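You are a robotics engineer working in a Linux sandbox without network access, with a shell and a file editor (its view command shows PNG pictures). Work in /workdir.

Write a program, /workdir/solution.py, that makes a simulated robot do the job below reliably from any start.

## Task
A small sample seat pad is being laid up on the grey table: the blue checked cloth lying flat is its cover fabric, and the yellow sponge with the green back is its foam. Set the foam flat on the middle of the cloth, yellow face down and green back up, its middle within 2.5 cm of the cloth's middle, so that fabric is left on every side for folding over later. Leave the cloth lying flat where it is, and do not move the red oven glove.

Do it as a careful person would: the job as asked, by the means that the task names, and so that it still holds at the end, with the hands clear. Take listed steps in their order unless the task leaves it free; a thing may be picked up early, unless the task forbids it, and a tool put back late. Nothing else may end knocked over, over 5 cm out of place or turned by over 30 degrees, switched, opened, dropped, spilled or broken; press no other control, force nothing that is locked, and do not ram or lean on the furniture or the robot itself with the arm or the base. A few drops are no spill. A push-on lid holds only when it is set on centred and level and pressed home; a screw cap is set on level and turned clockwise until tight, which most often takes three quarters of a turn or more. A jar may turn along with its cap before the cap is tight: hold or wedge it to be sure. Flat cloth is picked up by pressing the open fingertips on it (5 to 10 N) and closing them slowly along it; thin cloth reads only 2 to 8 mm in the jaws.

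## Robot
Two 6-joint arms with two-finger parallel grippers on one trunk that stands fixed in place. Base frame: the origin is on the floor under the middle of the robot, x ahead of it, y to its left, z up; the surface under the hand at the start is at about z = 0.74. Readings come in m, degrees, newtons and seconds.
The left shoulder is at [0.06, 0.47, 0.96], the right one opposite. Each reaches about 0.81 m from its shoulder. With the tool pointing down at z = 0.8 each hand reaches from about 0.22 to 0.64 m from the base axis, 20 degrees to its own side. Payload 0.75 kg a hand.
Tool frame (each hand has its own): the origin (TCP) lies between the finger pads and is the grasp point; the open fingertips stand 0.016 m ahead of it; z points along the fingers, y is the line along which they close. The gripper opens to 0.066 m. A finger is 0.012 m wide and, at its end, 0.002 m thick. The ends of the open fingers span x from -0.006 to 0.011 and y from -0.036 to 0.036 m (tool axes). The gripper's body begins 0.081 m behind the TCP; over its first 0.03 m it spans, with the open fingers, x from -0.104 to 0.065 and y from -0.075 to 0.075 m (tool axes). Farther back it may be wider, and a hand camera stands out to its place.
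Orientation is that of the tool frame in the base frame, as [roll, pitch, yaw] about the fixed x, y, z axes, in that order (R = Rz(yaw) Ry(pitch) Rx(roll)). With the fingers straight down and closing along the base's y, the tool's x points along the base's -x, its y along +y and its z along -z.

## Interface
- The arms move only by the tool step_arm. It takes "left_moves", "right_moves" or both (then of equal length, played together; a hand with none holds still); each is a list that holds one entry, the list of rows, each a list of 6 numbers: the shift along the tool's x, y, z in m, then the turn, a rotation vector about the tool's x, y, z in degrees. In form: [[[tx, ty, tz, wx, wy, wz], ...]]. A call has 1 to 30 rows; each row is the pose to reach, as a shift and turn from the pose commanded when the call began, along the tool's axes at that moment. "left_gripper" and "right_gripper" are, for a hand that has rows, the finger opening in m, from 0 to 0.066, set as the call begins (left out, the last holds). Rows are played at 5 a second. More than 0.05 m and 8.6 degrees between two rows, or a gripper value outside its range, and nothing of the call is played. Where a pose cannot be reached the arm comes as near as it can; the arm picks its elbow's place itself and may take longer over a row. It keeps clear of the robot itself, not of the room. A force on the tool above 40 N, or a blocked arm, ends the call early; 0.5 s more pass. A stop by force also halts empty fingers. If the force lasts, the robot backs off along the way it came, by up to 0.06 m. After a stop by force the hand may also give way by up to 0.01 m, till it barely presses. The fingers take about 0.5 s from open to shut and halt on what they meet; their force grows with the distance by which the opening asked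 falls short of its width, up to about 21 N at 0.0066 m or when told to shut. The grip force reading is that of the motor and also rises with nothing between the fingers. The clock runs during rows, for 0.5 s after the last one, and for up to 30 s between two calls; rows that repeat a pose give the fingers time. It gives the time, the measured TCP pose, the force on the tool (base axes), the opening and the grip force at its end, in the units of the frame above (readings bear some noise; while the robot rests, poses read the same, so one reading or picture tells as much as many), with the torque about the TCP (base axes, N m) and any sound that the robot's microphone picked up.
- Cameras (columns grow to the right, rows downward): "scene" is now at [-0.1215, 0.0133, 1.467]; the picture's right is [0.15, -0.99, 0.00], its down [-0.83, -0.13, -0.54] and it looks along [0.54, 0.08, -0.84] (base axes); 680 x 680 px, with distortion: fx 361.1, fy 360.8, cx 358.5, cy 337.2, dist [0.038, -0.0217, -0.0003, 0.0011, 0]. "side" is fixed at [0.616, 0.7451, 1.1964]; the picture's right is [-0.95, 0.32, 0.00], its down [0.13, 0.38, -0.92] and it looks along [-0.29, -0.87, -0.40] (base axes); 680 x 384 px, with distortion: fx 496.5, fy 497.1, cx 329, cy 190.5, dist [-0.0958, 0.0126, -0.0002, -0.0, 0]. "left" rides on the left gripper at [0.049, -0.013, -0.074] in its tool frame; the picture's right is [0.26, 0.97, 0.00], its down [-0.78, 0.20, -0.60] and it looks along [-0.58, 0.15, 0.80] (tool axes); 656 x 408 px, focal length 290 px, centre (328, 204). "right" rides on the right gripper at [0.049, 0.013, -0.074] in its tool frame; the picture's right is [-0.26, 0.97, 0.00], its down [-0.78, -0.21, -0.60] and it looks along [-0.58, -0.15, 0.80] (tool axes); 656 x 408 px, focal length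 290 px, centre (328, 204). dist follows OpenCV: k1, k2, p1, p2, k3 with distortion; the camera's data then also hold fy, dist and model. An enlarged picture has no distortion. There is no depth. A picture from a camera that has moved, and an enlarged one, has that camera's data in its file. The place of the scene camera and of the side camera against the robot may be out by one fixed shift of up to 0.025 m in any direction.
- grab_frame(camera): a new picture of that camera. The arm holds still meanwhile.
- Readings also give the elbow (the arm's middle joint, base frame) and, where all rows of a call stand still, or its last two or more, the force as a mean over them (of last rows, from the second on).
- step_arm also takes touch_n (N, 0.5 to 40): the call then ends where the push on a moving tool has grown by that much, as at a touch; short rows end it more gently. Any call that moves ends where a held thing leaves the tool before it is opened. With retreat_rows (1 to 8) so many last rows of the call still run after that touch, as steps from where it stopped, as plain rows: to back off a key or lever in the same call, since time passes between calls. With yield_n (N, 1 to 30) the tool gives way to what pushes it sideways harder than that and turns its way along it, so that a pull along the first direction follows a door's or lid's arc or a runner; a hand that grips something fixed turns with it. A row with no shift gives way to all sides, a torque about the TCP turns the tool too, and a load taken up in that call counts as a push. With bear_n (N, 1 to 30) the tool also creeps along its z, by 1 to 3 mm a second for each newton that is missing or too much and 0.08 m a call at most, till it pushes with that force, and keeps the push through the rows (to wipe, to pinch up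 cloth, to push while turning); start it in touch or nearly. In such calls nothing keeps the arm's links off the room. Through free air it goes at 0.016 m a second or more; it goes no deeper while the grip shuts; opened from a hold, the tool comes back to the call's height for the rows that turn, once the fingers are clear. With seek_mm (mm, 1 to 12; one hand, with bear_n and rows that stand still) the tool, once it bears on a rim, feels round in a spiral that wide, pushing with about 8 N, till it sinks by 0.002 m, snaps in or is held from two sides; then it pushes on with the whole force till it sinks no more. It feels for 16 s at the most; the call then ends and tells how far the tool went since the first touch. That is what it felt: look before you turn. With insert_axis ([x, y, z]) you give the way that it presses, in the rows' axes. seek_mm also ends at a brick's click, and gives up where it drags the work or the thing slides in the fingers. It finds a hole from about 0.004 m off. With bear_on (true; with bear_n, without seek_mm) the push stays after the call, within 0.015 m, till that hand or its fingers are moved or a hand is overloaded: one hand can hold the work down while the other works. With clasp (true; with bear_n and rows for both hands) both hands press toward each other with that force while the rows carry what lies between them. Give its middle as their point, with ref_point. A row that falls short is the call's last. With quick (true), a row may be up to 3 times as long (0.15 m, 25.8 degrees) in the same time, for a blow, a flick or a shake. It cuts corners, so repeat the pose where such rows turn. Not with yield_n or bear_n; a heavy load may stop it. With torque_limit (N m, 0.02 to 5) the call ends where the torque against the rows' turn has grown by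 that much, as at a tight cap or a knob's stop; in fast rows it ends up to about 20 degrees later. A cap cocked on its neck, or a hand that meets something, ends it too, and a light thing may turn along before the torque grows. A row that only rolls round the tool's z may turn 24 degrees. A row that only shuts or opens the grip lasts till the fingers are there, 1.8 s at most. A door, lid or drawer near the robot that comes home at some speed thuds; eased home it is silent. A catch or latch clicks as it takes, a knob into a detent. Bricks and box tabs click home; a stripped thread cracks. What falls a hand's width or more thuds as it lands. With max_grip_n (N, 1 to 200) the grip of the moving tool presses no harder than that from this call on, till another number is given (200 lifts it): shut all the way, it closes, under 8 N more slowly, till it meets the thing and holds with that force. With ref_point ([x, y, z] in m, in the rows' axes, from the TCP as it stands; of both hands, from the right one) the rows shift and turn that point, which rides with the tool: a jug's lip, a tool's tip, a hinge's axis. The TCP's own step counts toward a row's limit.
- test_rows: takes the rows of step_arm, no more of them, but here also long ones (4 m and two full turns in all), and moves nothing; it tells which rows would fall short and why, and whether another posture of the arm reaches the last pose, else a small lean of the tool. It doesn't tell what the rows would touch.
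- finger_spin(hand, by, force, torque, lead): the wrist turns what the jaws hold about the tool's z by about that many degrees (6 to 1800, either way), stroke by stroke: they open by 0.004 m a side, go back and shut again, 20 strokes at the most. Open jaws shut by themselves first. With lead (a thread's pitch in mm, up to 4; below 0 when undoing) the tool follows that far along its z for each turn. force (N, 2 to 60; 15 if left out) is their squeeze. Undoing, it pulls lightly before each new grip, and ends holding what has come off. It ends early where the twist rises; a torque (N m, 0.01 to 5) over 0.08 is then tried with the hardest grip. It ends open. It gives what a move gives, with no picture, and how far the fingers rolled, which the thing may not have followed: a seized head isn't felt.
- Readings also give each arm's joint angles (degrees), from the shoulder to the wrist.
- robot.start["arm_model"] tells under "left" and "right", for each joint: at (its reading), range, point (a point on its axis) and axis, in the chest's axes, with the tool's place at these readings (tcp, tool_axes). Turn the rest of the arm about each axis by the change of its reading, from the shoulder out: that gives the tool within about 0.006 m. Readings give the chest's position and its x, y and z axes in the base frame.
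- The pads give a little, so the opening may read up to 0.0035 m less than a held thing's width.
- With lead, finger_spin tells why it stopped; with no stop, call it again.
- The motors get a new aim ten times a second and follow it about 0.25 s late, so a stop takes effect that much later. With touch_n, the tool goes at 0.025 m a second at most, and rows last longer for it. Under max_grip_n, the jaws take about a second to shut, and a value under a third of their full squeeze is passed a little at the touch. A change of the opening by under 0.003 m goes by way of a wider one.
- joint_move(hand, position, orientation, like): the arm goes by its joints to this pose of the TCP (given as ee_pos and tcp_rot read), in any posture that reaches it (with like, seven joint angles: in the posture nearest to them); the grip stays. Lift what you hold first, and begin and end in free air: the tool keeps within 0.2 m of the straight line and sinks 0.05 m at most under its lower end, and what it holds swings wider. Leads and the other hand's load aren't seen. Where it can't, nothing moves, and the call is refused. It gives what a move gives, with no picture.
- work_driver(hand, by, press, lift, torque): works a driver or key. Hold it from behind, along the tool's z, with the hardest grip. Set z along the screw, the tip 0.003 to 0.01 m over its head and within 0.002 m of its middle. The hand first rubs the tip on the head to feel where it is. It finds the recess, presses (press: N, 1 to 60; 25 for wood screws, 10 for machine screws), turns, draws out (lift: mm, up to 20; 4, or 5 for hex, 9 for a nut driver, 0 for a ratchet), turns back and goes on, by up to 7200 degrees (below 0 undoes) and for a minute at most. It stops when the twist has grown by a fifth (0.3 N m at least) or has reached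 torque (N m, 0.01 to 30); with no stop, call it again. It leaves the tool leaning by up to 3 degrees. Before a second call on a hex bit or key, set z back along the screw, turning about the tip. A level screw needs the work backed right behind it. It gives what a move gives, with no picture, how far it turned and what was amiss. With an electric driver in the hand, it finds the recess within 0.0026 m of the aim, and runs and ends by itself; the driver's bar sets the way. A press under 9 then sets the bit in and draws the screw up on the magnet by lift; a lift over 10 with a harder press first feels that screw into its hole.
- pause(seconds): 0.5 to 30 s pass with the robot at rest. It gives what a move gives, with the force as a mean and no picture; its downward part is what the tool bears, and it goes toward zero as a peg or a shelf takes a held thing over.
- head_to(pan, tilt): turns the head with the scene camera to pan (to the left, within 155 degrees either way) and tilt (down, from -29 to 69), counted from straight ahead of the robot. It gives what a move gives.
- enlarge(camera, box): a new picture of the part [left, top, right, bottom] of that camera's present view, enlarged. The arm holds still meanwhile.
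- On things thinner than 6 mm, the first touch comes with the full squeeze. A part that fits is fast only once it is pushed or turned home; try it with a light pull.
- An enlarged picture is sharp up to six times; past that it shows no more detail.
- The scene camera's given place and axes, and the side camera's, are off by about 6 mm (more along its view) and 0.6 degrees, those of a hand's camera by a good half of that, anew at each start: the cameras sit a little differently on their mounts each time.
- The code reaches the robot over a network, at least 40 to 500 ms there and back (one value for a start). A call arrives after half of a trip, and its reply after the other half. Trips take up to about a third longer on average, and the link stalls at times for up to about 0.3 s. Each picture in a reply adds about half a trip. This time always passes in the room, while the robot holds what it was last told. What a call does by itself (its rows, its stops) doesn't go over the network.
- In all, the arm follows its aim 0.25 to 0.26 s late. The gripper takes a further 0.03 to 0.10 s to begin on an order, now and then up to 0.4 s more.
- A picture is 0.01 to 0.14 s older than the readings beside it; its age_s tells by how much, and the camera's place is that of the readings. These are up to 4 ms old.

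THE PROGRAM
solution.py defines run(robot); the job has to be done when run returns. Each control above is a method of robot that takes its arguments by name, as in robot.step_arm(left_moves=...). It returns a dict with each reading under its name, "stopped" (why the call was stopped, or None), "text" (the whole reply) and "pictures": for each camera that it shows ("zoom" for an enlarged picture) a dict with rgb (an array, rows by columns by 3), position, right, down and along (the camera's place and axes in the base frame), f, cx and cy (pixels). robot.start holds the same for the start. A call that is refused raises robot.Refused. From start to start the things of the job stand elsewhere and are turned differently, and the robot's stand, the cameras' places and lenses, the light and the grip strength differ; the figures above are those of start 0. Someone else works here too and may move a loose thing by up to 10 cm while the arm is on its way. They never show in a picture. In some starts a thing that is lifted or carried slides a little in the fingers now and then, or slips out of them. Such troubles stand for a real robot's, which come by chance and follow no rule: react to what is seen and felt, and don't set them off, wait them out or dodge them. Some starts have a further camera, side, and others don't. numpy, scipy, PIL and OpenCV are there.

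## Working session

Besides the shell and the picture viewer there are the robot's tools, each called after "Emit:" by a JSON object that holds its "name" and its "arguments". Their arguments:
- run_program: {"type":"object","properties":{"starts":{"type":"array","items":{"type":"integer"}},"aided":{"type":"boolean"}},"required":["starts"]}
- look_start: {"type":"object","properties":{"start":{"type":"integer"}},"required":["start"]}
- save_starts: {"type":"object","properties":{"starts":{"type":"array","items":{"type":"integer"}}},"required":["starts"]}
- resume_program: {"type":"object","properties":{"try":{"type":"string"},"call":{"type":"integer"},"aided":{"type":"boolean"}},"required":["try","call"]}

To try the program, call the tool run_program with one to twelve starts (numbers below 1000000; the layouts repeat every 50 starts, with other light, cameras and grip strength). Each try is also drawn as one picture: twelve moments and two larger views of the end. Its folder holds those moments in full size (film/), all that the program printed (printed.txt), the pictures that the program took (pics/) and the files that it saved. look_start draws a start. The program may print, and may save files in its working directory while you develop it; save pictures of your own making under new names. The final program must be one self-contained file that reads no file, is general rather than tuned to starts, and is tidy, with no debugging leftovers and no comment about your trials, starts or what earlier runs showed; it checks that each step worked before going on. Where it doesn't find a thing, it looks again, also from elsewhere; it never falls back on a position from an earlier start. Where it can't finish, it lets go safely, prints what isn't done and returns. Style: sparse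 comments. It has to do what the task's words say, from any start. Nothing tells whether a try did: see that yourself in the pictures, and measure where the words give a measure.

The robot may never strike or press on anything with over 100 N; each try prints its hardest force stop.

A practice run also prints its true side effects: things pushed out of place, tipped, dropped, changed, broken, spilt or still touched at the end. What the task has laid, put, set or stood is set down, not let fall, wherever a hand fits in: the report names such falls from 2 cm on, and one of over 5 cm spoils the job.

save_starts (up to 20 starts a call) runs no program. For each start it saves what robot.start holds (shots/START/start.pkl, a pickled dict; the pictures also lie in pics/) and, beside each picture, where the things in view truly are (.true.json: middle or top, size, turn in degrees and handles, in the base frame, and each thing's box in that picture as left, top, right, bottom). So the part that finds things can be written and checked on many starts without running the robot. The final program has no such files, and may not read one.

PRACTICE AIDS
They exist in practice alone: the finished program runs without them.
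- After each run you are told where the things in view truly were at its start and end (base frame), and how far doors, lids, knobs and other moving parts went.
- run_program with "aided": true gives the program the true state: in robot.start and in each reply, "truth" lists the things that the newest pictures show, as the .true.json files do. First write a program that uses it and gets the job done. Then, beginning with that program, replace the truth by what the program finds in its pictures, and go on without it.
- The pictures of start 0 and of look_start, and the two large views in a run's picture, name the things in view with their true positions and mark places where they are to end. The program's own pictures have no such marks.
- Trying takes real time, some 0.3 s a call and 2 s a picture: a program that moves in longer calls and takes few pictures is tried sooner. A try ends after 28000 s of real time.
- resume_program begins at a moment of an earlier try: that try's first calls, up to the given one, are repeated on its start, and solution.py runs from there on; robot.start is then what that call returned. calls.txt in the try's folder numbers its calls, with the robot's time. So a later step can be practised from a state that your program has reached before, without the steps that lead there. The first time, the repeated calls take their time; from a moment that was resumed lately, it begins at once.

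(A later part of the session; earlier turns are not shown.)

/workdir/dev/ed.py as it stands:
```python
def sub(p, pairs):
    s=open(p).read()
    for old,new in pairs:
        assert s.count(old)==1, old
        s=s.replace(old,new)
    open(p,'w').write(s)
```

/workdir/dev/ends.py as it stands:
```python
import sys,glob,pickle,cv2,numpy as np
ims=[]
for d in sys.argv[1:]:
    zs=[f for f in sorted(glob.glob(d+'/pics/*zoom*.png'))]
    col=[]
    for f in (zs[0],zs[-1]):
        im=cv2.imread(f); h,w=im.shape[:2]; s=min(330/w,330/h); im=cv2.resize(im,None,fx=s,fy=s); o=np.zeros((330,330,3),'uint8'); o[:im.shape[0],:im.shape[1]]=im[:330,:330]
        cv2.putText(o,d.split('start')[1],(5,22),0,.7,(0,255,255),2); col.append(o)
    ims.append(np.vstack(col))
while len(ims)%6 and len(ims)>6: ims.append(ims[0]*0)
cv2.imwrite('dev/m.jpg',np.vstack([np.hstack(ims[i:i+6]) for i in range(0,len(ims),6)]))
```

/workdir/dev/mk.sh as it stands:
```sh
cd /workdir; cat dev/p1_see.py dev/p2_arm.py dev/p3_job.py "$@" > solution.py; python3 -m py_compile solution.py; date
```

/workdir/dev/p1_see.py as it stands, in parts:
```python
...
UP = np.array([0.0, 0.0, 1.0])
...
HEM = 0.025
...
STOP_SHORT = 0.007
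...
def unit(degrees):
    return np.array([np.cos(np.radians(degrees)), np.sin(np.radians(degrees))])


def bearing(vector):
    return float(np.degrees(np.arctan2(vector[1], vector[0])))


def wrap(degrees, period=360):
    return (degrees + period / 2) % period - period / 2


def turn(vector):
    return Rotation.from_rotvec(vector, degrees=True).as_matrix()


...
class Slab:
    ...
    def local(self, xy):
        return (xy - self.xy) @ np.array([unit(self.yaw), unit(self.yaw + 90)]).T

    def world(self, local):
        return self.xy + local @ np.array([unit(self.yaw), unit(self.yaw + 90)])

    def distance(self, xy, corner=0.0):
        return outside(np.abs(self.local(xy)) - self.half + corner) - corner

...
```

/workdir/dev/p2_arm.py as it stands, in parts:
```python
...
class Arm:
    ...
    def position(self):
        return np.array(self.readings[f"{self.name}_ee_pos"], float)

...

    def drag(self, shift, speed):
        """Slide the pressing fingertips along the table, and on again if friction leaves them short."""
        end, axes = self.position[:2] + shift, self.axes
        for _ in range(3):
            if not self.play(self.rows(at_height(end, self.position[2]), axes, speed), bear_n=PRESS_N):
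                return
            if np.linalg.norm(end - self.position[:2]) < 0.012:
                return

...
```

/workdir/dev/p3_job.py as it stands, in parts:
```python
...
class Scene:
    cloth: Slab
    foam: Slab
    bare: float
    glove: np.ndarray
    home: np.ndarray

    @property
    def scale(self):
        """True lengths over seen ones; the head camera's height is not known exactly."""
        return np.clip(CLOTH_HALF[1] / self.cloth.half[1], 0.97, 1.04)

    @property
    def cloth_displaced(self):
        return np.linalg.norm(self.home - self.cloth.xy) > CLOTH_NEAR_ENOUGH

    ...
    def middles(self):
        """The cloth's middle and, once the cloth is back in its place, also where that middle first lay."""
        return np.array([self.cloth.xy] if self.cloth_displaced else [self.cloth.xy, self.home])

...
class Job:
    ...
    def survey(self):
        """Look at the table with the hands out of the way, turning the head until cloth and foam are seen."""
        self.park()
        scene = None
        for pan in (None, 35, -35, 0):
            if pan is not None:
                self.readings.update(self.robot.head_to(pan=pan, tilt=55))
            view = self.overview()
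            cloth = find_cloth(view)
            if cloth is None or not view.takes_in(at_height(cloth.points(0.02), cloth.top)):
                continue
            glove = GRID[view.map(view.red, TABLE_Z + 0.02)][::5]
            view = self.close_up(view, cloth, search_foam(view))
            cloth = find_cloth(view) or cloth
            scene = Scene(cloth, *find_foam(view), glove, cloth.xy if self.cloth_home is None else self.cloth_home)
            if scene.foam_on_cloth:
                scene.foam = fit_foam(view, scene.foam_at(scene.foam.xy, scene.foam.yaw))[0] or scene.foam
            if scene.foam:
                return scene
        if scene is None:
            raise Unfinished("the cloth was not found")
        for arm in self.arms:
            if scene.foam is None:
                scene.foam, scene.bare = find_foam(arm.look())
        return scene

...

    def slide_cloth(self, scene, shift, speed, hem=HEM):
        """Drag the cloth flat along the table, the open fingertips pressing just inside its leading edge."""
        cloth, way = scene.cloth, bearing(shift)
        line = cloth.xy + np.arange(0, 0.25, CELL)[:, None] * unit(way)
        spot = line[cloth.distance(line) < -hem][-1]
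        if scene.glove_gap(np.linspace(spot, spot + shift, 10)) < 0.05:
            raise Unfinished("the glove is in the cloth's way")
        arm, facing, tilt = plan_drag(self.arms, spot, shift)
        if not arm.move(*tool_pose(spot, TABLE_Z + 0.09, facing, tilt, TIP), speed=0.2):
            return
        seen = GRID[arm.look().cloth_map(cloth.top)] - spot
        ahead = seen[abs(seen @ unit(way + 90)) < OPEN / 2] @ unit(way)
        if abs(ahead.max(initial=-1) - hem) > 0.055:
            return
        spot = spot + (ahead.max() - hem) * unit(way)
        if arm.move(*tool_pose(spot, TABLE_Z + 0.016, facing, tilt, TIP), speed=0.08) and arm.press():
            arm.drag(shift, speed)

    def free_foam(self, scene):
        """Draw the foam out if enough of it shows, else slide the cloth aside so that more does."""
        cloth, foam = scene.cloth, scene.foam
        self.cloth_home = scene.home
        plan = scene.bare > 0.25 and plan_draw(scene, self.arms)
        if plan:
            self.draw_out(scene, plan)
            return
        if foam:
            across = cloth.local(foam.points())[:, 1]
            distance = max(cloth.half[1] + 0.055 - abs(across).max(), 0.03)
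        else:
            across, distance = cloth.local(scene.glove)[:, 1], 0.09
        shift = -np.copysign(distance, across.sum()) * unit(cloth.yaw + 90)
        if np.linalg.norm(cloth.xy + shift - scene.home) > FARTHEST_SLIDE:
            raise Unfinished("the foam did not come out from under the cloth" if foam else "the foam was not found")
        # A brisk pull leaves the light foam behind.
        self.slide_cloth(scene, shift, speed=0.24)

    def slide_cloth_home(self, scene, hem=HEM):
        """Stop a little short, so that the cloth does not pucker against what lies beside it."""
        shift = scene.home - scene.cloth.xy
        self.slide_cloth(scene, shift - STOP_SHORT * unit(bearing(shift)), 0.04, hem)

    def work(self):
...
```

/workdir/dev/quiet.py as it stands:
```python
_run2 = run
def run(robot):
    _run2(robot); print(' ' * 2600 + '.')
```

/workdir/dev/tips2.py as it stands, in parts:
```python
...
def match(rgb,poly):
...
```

View /workdir/runs/044_start746/film.png

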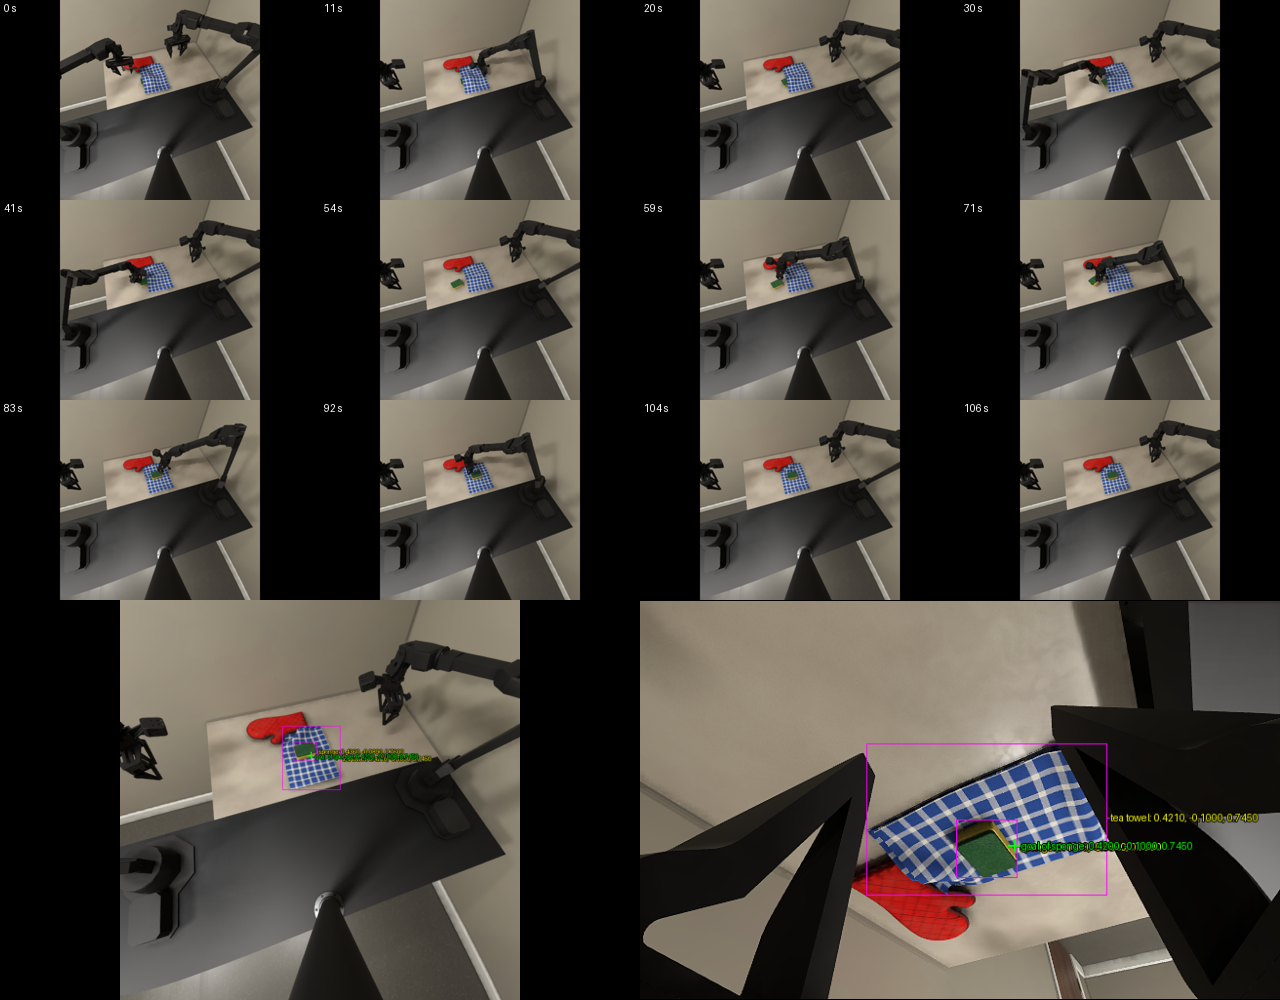

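```bash
cd /workdir && for f in p1_see p2_arm p3_job; do cp dev/$f.py dev/v39_$f.py; done; python3 - <<'E'
import sys; sys.path.insert(0,'dev')
from ed import sub
sub('dev/p2_arm.py',[("""    def drag(self, shift, speed):
""","""    def drag(self, shift, twist, speed):
"""),("end, axes = self.position[:2] + shift, self.axes\n","end, axes = self.position[:2] + shift, turn(twist * UP) @ self.axes\n")])
sub('dev/p3_job.py',[
("    home: np.ndarray\n","    home: Slab\n"),
("np.linalg.norm(self.home - self.cloth.xy)","np.linalg.norm(self.home.xy - self.cloth.xy)"),
("[self.cloth.xy, self.home])","[self.cloth.xy, self.home.xy])"),
("glove, cloth.xy if self.cloth_home is None else self.cloth_home)","glove, self.cloth_home or cloth)"),
("def slide_cloth(self, scene, shift, speed, hem=HEM):","def slide_cloth(self, scene, shift, speed, hem=HEM, twist=0.0):"),
("""            arm.drag(shift, speed)
""","""            slid = replace(cloth, xy=cloth.xy + shift, yaw=cloth.yaw + twist)
            arm.drag(slid.world(cloth.local(spot)) - spot, twist, speed)
"""),
("cloth.xy + shift - scene.home)","cloth.xy + shift - scene.home.xy)"),
("""        \"\"\"Stop a little short, so that the cloth does not pucker against what lies beside it.\"\"\"
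        shift = scene.home - scene.cloth.xy
        self.slide_cloth(scene, shift - STOP_SHORT * unit(bearing(shift)), 0.04, hem)
""","""        \"\"\"Stop a little short, and turned a little from the glove, so that the cloth does not pucker against it.\"\"\"
        shift = scene.home.xy - scene.cloth.xy
        yaw = min(scene.home.yaw + np.array([0, 3, -3, 6, -6]),
                  key=lambda yaw: np.sum(replace(scene.home, yaw=yaw).distance(scene.glove) < 0))
        twist = np.clip(wrap(yaw - scene.cloth.yaw, 180), -15, 15)
        self.slide_cloth(scene, shift - STOP_SHORT * unit(bearing(shift)), 0.04, hem, twist)
"""),
])
E
grep -n 'home' dev/p3_job.py; sh dev/mk.sh dev/spy.py dev/spy2.py dev/quiet.py
```

```text
9:    home: Slab
18:        return np.linalg.norm(self.home.xy - self.cloth.xy) > CLOTH_NEAR_ENOUGH
23:        return np.array([self.cloth.xy] if self.cloth_displaced else [self.cloth.xy, self.home.xy])
183:        self.cloth_home = None
221:            scene = Scene(cloth, *find_foam(view), glove, self.cloth_home or cloth)
276:        high = min(foam.top, goal.top) + LIFT + max(0.03 * (glove_gap < 0.005), 0.02 * (self.cloth_home is not None))
322:        self.cloth_home = scene.home
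333:        if np.linalg.norm(cloth.xy + shift - scene.home.xy) > FARTHEST_SLIDE:
338:    def slide_cloth_home(self, scene, hem=HEM):
340:        shift = scene.home.xy - scene.cloth.xy
341:        yaw = min(scene.home.yaw + np.array([0, 3, -3, 6, -6]),
342:                  key=lambda yaw: np.sum(replace(scene.home, yaw=yaw).distance(scene.glove) < 0))
354:                self.slide_cloth_home(scene)
366:        if self.cloth_home is None:
372:            self.slide_cloth_home(scene, hem)
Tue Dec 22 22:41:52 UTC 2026
```

Emit:
{"name": "run_program", "arguments": {"starts": [746,646,702,552,728,710,725], "aided": true}}

```text
start 746: the program ran to its end; ended at 108 s after 73 calls; force stops 0; side effects: none; picture: runs/045_start746/film.png
truly, at the start (base frame, m): sponge middle [0.395, -0.017, 0.756]; staff table top [0.48, -0.175, 0.74], turned 90.0 degrees; tea towel middle [0.419, -0.099, 0.751], its own corners [[0.585, -0.206, 0.741], [0.583, -0.201, 0.743], [0.577, -0.203, 0.744], [0.572, -0.203, 0.746]], 24% lying open; oven glove middle [0.618, 0.007, 0.754], turned 90.0 degrees
truly, at the end (base frame, m): sponge middle [0.432, -0.094, 0.76]; staff table top [0.48, -0.175, 0.74], turned 90.0 degrees; tea towel middle [0.422, -0.098, 0.744], its own corners [[0.576, -0.225, 0.741], [0.575, -0.221, 0.743], [0.568, -0.223, 0.744], [0.563, -0.221, 0.746]], 25% lying open
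                                                                                                                                                                                                                                                                                                                                                                                                                                                                                                                                                                                                                                                                                                                                                                                                                                                                                                                                                                                                                                                                                                                                                                                                                                                                                                                                                                                                                                                                                                                                                                                                                                                                                                                                                                                                                                                                                                                                                                                                                                                                                                                                                                                                                                                                                                                                                                                                                                                                                                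                                                                                                  .

start 646: the program ran to its end; ended at 95 s after 74 calls; force stops 0; side effects: none; picture: runs/045_start646/film.png
truly, at the start (base frame, m): sponge middle [0.395, -0.017, 0.756]; staff table top [0.48, -0.175, 0.74], turned 90.0 degrees; tea towel middle [0.419, -0.099, 0.751], its own corners [[0.585, -0.206, 0.741], [0.583, -0.201, 0.743], [0.577, -0.203, 0.744], [0.572, -0.203, 0.746]], 24% lying open; oven glove middle [0.618, 0.007, 0.754], turned 90.0 degrees
truly, at the end (base frame, m): sponge middle [0.429, -0.096, 0.76]; staff table top [0.48, -0.175, 0.74], turned 90.0 degrees; tea towel middle [0.418, -0.099, 0.744], its own corners [[0.566, -0.234, 0.741], [0.565, -0.231, 0.743], [0.558, -0.232, 0.744], [0.553, -0.231, 0.746]], 25% lying open
                                                                                                                                                                                                                                                                                                                                                                                                                                                                                                                                                                                                                                                                                                                                                                                                                                                                                                                                                                                                                                                                                                                                                                                                                                                                                                                                                                                                                                                                                                                                                    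                                                                                                                                                                                                                                                                                                                                                                                                                                                                                                                                                                                                                                                                                                                                                                                                                                                                                                                                                                                                                                              .

start 702: the program ran to its end; ended at 95 s after 73 calls; force stops 0; side effects: none; picture: runs/045_start702/film.png
truly, at the start (base frame, m): sponge middle [0.298, 0.003, 0.756]; staff table top [0.48, -0.125, 0.74], turned 90.0 degrees; tea towel middle [0.418, -0.051, 0.751], its own corners [[0.585, -0.16, 0.741], [0.583, -0.156, 0.743], [0.577, -0.158, 0.744], [0.572, -0.157, 0.746]], 25% lying open; oven glove middle [0.618, 0.064, 0.754], turned 90.0 degrees
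truly, at the end (base frame, m): sponge middle [0.431, -0.046, 0.76]; staff table top [0.48, -0.125, 0.74], turned 90.0 degrees; tea towel middle [0.423, -0.047, 0.745], its own corners [[0.583, -0.168, 0.741], [0.581, -0.164, 0.744], [0.575, -0.165, 0.744], [0.571, -0.164, 0.746]], 25% lying open
                                                                                                                                                                                                                                                                                                                                                                                                                                                                                                                                                                                                                                                                                                                                                                                                                                                                                                                                                                                                                                                                                                                                                                                                                                                                                                                                                                                                                                                                                                                                                                                                                                                                                                                                                                                                                                                                                                                                                                                                                                                                                                                                                                                   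                                                                                                                                                                                                                                                                                                                                                                                                               .

start 552: the program ran to its end; ended at 202 s after 135 calls; force stops 0; side effects: none; picture: runs/045_start552/film.png
truly, at the start (base frame, m): sponge middle [0.298, 0.003, 0.756]; staff table top [0.48, -0.125, 0.74], turned 90.0 degrees; tea towel middle [0.418, -0.051, 0.751], its own corners [[0.585, -0.161, 0.741], [0.583, -0.156, 0.743], [0.577, -0.158, 0.744], [0.572, -0.158, 0.746]], 25% lying open; oven glove middle [0.618, 0.064, 0.754], turned 90.0 degrees
truly, at the end (base frame, m): sponge middle [0.429, -0.057, 0.76]; staff table top [0.48, -0.125, 0.74], turned 90.0 degrees; tea towel middle [0.425, -0.068, 0.745], its own corners [[0.59, -0.178, 0.741], [0.589, -0.174, 0.743], [0.583, -0.175, 0.744], [0.579, -0.173, 0.746]], 25% lying open
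                                                                                                                                                                                                                                                                                                                                                                                                                                                                                                                                                                                                                                                                                                                                                                                                                                                                                                                                                                                                                                                                                                                                                                                                                                                                                                                                                                                                                                                                                                                                                                                                                                                                                                                                                                                                                                                                                                                                                                                                                                                                                                                                                                                                                                                                                                                                                                                                                                                                                                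                                                                                                  .

start 728: the program ran to its end; ended at 165 s after 119 calls; force stops 0; side effects: none; picture: runs/045_start728/film.png
truly, at the start (base frame, m): sponge middle [0.446, 0.0, 0.756]; staff table top [0.48, -0.175, 0.74], turned 90.0 degrees; tea towel middle [0.421, -0.099, 0.749], its own corners [[0.588, -0.209, 0.741], [0.586, -0.204, 0.743], [0.58, -0.206, 0.744], [0.575, -0.206, 0.746]], 25% lying open; oven glove middle [0.618, 0.057, 0.754], turned 90.0 degrees
truly, at the end (base frame, m): sponge middle [0.423, -0.096, 0.76]; staff table top [0.48, -0.175, 0.74], turned 90.0 degrees; tea towel middle [0.414, -0.107, 0.743], its own corners [[0.578, -0.222, 0.741], [0.577, -0.218, 0.743], [0.57, -0.22, 0.744], [0.565, -0.219, 0.746]], 26% lying open
                                                                                                                                                                                                                                                                                                                                                                                                                                                                                                                                                                                                                                                                                                                                                                                                                                                                                                                                                                                                                                                                                                                                                                                                                                                                                                                                                                                                                                                                                                                                                        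                                                                                                                                                                                                                                                                                                                                                                                                                                                                                                                                                                                                                                                                                                                                                                                                                                                                                                                                                                                                                                          .

start 710: the program ran to its end; ended at 84 s after 74 calls; force stops 0; side effects: none; picture: runs/045_start710/film.png
truly, at the start (base frame, m): sponge middle [0.404, -0.01, 0.756]; staff table top [0.43, -0.175, 0.74], turned 90.0 degrees; tea towel middle [0.371, -0.099, 0.749], its own corners [[0.538, -0.208, 0.741], [0.536, -0.204, 0.743], [0.53, -0.205, 0.744], [0.525, -0.205, 0.746]], 25% lying open; oven glove middle [0.568, 0.059, 0.754], turned 90.0 degrees
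truly, at the end (base frame, m): sponge middle [0.37, -0.102, 0.76]; staff table top [0.43, -0.175, 0.74], turned 90.0 degrees; tea towel middle [0.369, -0.108, 0.743], its own corners [[0.531, -0.226, 0.741], [0.53, -0.222, 0.743], [0.523, -0.223, 0.744], [0.518, -0.223, 0.746]], 26% lying open
                                                                                                                                                                                                                                                                                                                                                                                                                                                                                                                                                                                                                                                                                                                                                                                                                                                                                                                                                                                                                                                                                                                                                                                                                                                                                                                                                                                                                                                                                                                                                                                                                                                                                                                                                                                                                                                                                                                                                                                                                                                                                                                                                                                     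                                                                                                                                                                                                                                                                                                                                                                                                             .

start 725: the program ran to its end; ended at 105 s after 90 calls; force stops 0; side effects: none; picture: runs/045_start725/film.png
truly, at the start (base frame, m): sponge middle [0.289, 0.223, 0.756]; staff table top [0.428, 0.18, 0.74], turned 135.0 degrees; tea towel middle [0.332, 0.192, 0.752], its own corners [[0.526, 0.23, 0.741], [0.521, 0.232, 0.743], [0.517, 0.226, 0.744], [0.514, 0.223, 0.746]], 25% lying open; oven glove middle [0.356, 0.448, 0.754], turned 135.0 degrees
truly, at the end (base frame, m): sponge middle [0.338, 0.182, 0.76]; staff table top [0.428, 0.18, 0.74], turned 135.0 degrees; oven glove middle [0.356, 0.448, 0.754], turned 135.0 degrees; tea towel middle [0.344, 0.182, 0.743], its own corners [[0.537, 0.236, 0.741], [0.533, 0.237, 0.743], [0.53, 0.231, 0.744], [0.527, 0.228, 0.746]], 26% lying open
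                                                                                                                                                                                                                                                                                                                                                                                                                                                                                                                                                                                                                                                                                                                                                                                                                                                                                                                                                                                                                                                                                                                                                                                                                                                                                                                                                                                                                                                                                                                                                                                                                                                                                                                                                                                                                                                                                                                                                                                                                                                                                                                                                                                                                                                                                                                                                                                                                                                                                                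                                                                                                  .
```

```bash
cd /workdir && for d in runs/045_*; do echo == $d; grep 'SURVEY\|plan_drag\|PLAN\|one:' $d/printed.txt | sed 's/, /,/g; s/  */ /g; s/S\[[^]]*\] yaw[0-9]* //; s/SURVEY cloth//; s/array//' | cut -c1-150 | tail -n +6; done; python3 dev/ends.py runs/045_start{746,646,702,552,728,710}
```

```text
== runs/045_start552
PLAN plan_draw ('left',137,0,([0.3213,0.067 ]),0,2) cpu 0.1
 [ 0.3825 -0.1139] 7.9 [160. 113.] rel [-55.9 178.1] bare 1.0 true [-56. 183. 13.] | top0.772 C[0.414,-0.117,0.743] top0.763 open0.26
PLAN plan_carry ('right',-135,8,([ 0.3825,-0.1139]),7,60) cpu 0.1
 [ 0.3825 -0.1137] 7.8 [160. 113.] rel [-0.8 -3.7] bare 1.0 true [ 3. -2. 17.] | top0.776 C[0.414,-0.117,0.743] top0.763 open0.26
 = plan_drag (left 80.7428 20)
 [ 0.3957 -0.0646] 0.7 [161. 112.] rel [-1.4 -5.6] bare 1.0 true [ 4. -1. 15.] | top0.776 C[0.425,-0.067,0.745] top0.784 open0.25
PLAN plan_carry ('right',-133,0,([ 0.3944,-0.0566]),-2,54) cpu 0.1
 [ 0.3957 -0.0646] 0.7 [161. 112.] rel [-1.1 15.3] bare 1.0 true [ 4. 18. 15.] | top0.776 C[0.425,-0.068,0.745] top0.784 open0.25
PLAN plan_carry ('right',-130,0,([ 0.3944,-0.0565]),-5,55) cpu 0.1
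 [ 0.395 -0.0648] 0.5 [161. 112.] rel [-0.9 8.2] bare 1.0 true [ 4. 11. 15.] | top0.776 C[0.425,-0.068,0.745] top0.784 open0.25
Done: the foam lies on the middle of the cloth.
== runs/045_start646
PLAN plan_carry ('right',-123,22,([ 0.4482,-0.1379]),-14,79) cpu 0.1
 [ 0.4454 -0.1388] -0.5 [166. 115.] rel [ 3.9 -0.2] bare 1.0 true [10. 3. 16.] | top0.776 C[0.42,-0.134,0.744] top0.767 open0.25
 = plan_drag (right 268.7702 20)
 [ 0.4445 -0.1038] -9.8 [165. 113.] rel [4. 0.4] bare 1.0 true [11. 3. 16.] | top0.776 C[0.418,-0.099,0.744] top0.776 open0.25
Done: the foam lies on the middle of the cloth.
== runs/045_start702
PLAN plan_carry ('right',-142,8,([ 0.417 ,-0.1037]),13,65) cpu 0.1
 [ 0.4172 -0.1037] 5.5 [163. 113.] rel [ 3.1 -3.9] bare 1.0 true [ 6. 1. 17.] | top0.776 C[0.413,-0.111,0.743] top0.764 open0.26
 = plan_drag (right 259.9867 30)
 [ 0.4305 -0.0393] -3.8 [163. 113.] rel [ 1.9 -1.8] bare 1.0 true [ 8. 1. 15.] | top0.776 C[0.423,-0.047,0.745] top0.78 open0.25
Done: the foam lies on the middle of the cloth.
== runs/045_start710
PLAN plan_carry ('right',-137,22,([ 0.3748,-0.1154]),2,71) cpu 0.1
 [ 0.3755 -0.1167] 1.3 [165. 114.] rel [-0.2 2.8] bare 1.0 true [ 1. 5. 17.] | top0.776 C[0.372,-0.126,0.743] top0.767 open0.26
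 = plan_drag (right 275.5442 10)
 [ 0.3718 -0.0983] -1.8 [165. 114.] rel [-0. 3.5] bare 1.0 true [ 1. 6. 17.] | top0.776 C[0.369,-0.108,0.743] top0.769 open0.26
Done: the foam lies on the middle of the cloth.
== runs/045_start725
PLAN plan_carry ('left',92,0,([0.3741,0.1287]),2,48) cpu 0.1
 [0.3767 0.1281] 47.7 [162. 116.] rel [-4.4 -0.8] bare 1.0 true [-5. 0. 17.] | top0.776 C[0.393,0.127,0.743] top0.758 open0.26
 = plan_drag (left 132.2025 0)
 [0.3286 0.1824] 50.6 [163. 115.] rel [-6.1 -1.9] bare 1.0 true [-6. 0. 17.] | top0.776 C[0.344,0.182,0.743] top0.756 open0.26
Done: the foam lies on the middle of the cloth.
== runs/045_start728
 [ 0.3915 -0.115 ] 1.1 [159. 113.] rel [ 25.8 186.1] bare 1.0 true [ 29. 192. 12.] | top0.772 C[0.42,-0.12,0.744] top0.766 open0.25
PLAN plan_carry ('right',-138,22,([ 0.3915,-0.115 ]),4,72) cpu 0.1
 [ 0.3917 -0.1151] 1.1 [159. 113.] rel [ 28.2 185.3] bare 1.0 true [ 32. 194. 12.] | top0.772 C[0.42,-0.12,0.744] top0.766 open0.25
PLAN plan_carry ('right',-140,22,([ 0.3917,-0.1151]),6,73) cpu 0.1
 [ 0.39 -0.1158] 1.8 [161. 113.] rel [-8.7 6.3] bare 1.0 true [-4. 10. 17.] | top0.776 C[0.419,-0.12,0.743] top0.767 open0.25
 = plan_drag (right 265.3751 10)
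 [ 0.3847 -0.1031] -1.0 [162. 112.] rel [-8.1 7.1] bare 1.0 true [-5. 12. 17.] | top0.776 C[0.415,-0.108,0.743] top0.766 open0.26
PLAN plan_carry ('right',-44,0,([ 0.3882,-0.0986]),-2,53) cpu 0.1
 [ 0.3842 -0.102 ] -1.3 [162. 112.] rel [5.4 5.3] bare 1.0 true [ 9. 11. 17.] | top0.776 C[0.414,-0.107,0.743] top0.766 open0.26
Done: the foam lies on the middle of the cloth.
== runs/045_start746
PLAN plan_carry ('right',-120,22,([ 0.4322,-0.1264]),-15,79) cpu 0.1
 [ 0.4293 -0.1272] 1.0 [163. 113.] rel [ 2.8 -2.4] bare 1.0 true [ 9. 3. 17.] | top0.777 C[0.419,-0.136,0.744] top0.767 open0.25
 = plan_drag (right 267.4480 20)
 [ 0.4334 -0.0899] -6.8 [163. 113.] rel [3.2 1.2] bare 1.0 true [10. 4. 16.] | top0.776 C[0.422,-0.098,0.744] top0.772 open0.25
Done: the foam lies on the middle of the cloth.
```

View /workdir/dev/m.jpg

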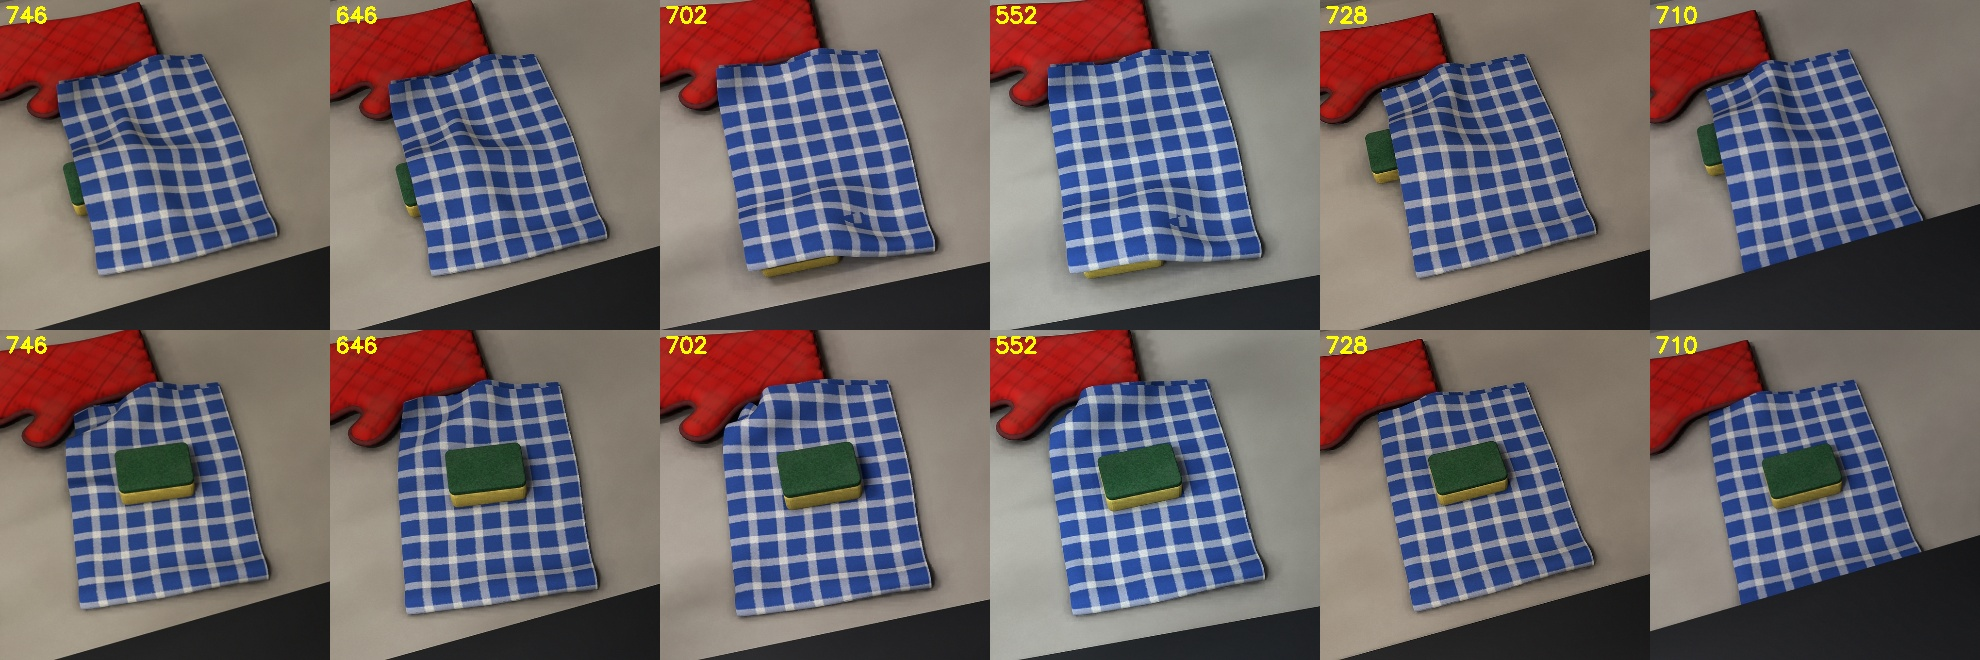

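```bash
cd /workdir && cat > dev/bias.py <<'E'
import glob,re,numpy as np
for f in sorted(glob.glob('runs/0[2-4]*/printed.txt'),key=lambda f:(int(f.split('start')[1].split('/')[0])%50,f)):
    n=int(f.split('start')[1].split('/')[0])
    if n%50 not in (2,6,7,10,25,28,46): continue
    R=[]
    for l in open(f):
        m=re.match(r'SURVEY cloth \[([^]]*)\] (\S+) .*bare (\S+) .* C\[([^]]*)\]',l)
        if m: R.append((np.array(m[1].split(),float),float(m[2]),float(m[3]),np.array(m[4].split(','),float)[:2]))
    flat=[r for r in R[1:] if r[2]>.95]
    if flat:
        cam=flat[0][0]-flat[0][3]
        print(f.split('/')[1],n%50,'home bias mm',((R[0][0]-cam-R[0][3])*1000).round(),'last',((R[-1][0]-cam-R[-1][3])*1000).round(),'true end shift',((R[-1][3]-R[0][3])*1000).round())
E
python3 dev/bias.py
```

```text
023_start202 2 home bias mm [0. 0.] last [1. 1.] true end shift [10. 46.]
032_start502 2 home bias mm [8. 4.] last [0. 0.] true end shift [-1. -1.]
045_start552 2 home bias mm [ 7. -1.] last [2. 0.] true end shift [  7. -17.]
045_start702 2 home bias mm [ 6. -1.] last [4. 0.] true end shift [5. 4.]
045_start710 10 home bias mm [ 1. -1.] last [ 2. -1.] true end shift [-2. -9.]
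045_start725 25 home bias mm [4. 0.] last [ 3. -0.] true end shift [ 12. -10.]
045_start728 28 home bias mm [-1. -0.] last [-1.  0.] true end shift [-7. -8.]
045_start646 46 home bias mm [1. 0.] last [ 0. -1.] true end shift [-1.  0.]
045_start746 46 home bias mm [-0. -0.] last [-1. -0.] true end shift [3. 1.]
```

```bash
cd /workdir && ls dev && wc -l dev/p1_see.py dev/p2_arm.py dev/p3_job.py && diff dev/v39_p2_arm.py dev/p2_arm.py; diff dev/v39_p3_job.py dev/p3_job.py; diff dev/v39_p1_see.py dev/p1_see.py
```

```text
bias.py
cal.py
clean_v34.py
clean_v39.py
col.py
e1.py
e10.py
e11.py
e2.py
e3.py
e5.py
e6.py
e7.py
e8.py
e9.py
ed.py
ends.py
hard.jpg
hard.py
keys.py
lag.py
log.sh
m.jpg
m1.jpg
mk.sh
mont.py
o0.png
o00.png
o01.png
o02.png
o03.png
o04.png
o05.png
o06.png
o07.png
o08.png
o09.png
o1.png
o10.png
o11.png
o2.png
o3.png
o4.png
o5.png
ov.py
ov.txt
ov0.jpg
ov1.jpg
ov2.jpg
ov3.jpg
ov4.jpg
ovl.py
p1_old.py
p1_see.py
p1_v26.py
p2_arm.py
p2_v26.py
p3_job.py
p3_old.py
p3_v26.py
p3_width.py
plans.py
quiet.py
routes.py
size.py
spy.py
spy2.py
sum.sh
t1.py
t2.py
t3.py
t4.py
t5.py
t6.py
tips.py
tips2.py
v39_p1_see.py
v39_p2_arm.py
v39_p3_job.py
x_chat.py
x_fault.py
x_pin.py
x_relay.py
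x_slide.py
x_zip.py
xlib.py
  338 dev/p1_see.py
  189 dev/p2_arm.py
  386 dev/p3_job.py
  913 total
138c138
<     def drag(self, shift, speed):
---
>     def drag(self, shift, twist, speed):
140c140
<         end, axes = self.position[:2] + shift, self.axes
---
>         end, axes = self.position[:2] + shift, turn(twist * UP) @ self.axes
9c9
<     home: np.ndarray
---
>     home: Slab
18c18
<         return np.linalg.norm(self.home - self.cloth.xy) > CLOTH_NEAR_ENOUGH
---
>         return np.linalg.norm(self.home.xy - self.cloth.xy) > CLOTH_NEAR_ENOUGH
23c23
<         return np.array([self.cloth.xy] if self.cloth_displaced else [self.cloth.xy, self.home])
---
>         return np.array([self.cloth.xy] if self.cloth_displaced else [self.cloth.xy, self.home.xy])
221c221
<             scene = Scene(cloth, *find_foam(view), glove, cloth.xy if self.cloth_home is None else self.cloth_home)
---
>             scene = Scene(cloth, *find_foam(view), glove, self.cloth_home or cloth)
300c300
<     def slide_cloth(self, scene, shift, speed, hem=HEM):
---
>     def slide_cloth(self, scene, shift, speed, hem=HEM, twist=0.0):
316c316,317
<             arm.drag(shift, speed)
---
>             slid = replace(cloth, xy=cloth.xy + shift, yaw=cloth.yaw + twist)
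>             arm.drag(slid.world(cloth.local(spot)) - spot, twist, speed)
332c333
<         if np.linalg.norm(cloth.xy + shift - scene.home) > FARTHEST_SLIDE:
---
>         if np.linalg.norm(cloth.xy + shift - scene.home.xy) > FARTHEST_SLIDE:
338,340c339,344
<         """Stop a little short, so that the cloth does not pucker against what lies beside it."""
<         shift = scene.home - scene.cloth.xy
<         self.slide_cloth(scene, shift - STOP_SHORT * unit(bearing(shift)), 0.04, hem)
---
>         """Stop a little short, and turned a little from the glove, so that the cloth does not pucker against it."""
>         shift = scene.home.xy - scene.cloth.xy
>         yaw = min(scene.home.yaw + np.array([0, 3, -3, 6, -6]),
>                   key=lambda yaw: np.sum(replace(scene.home, yaw=yaw).distance(scene.glove) < 0))
>         twist = np.clip(wrap(yaw - scene.cloth.yaw, 180), -15, 15)
>         self.slide_cloth(scene, shift - STOP_SHORT * unit(bearing(shift)), 0.04, hem, twist)
```

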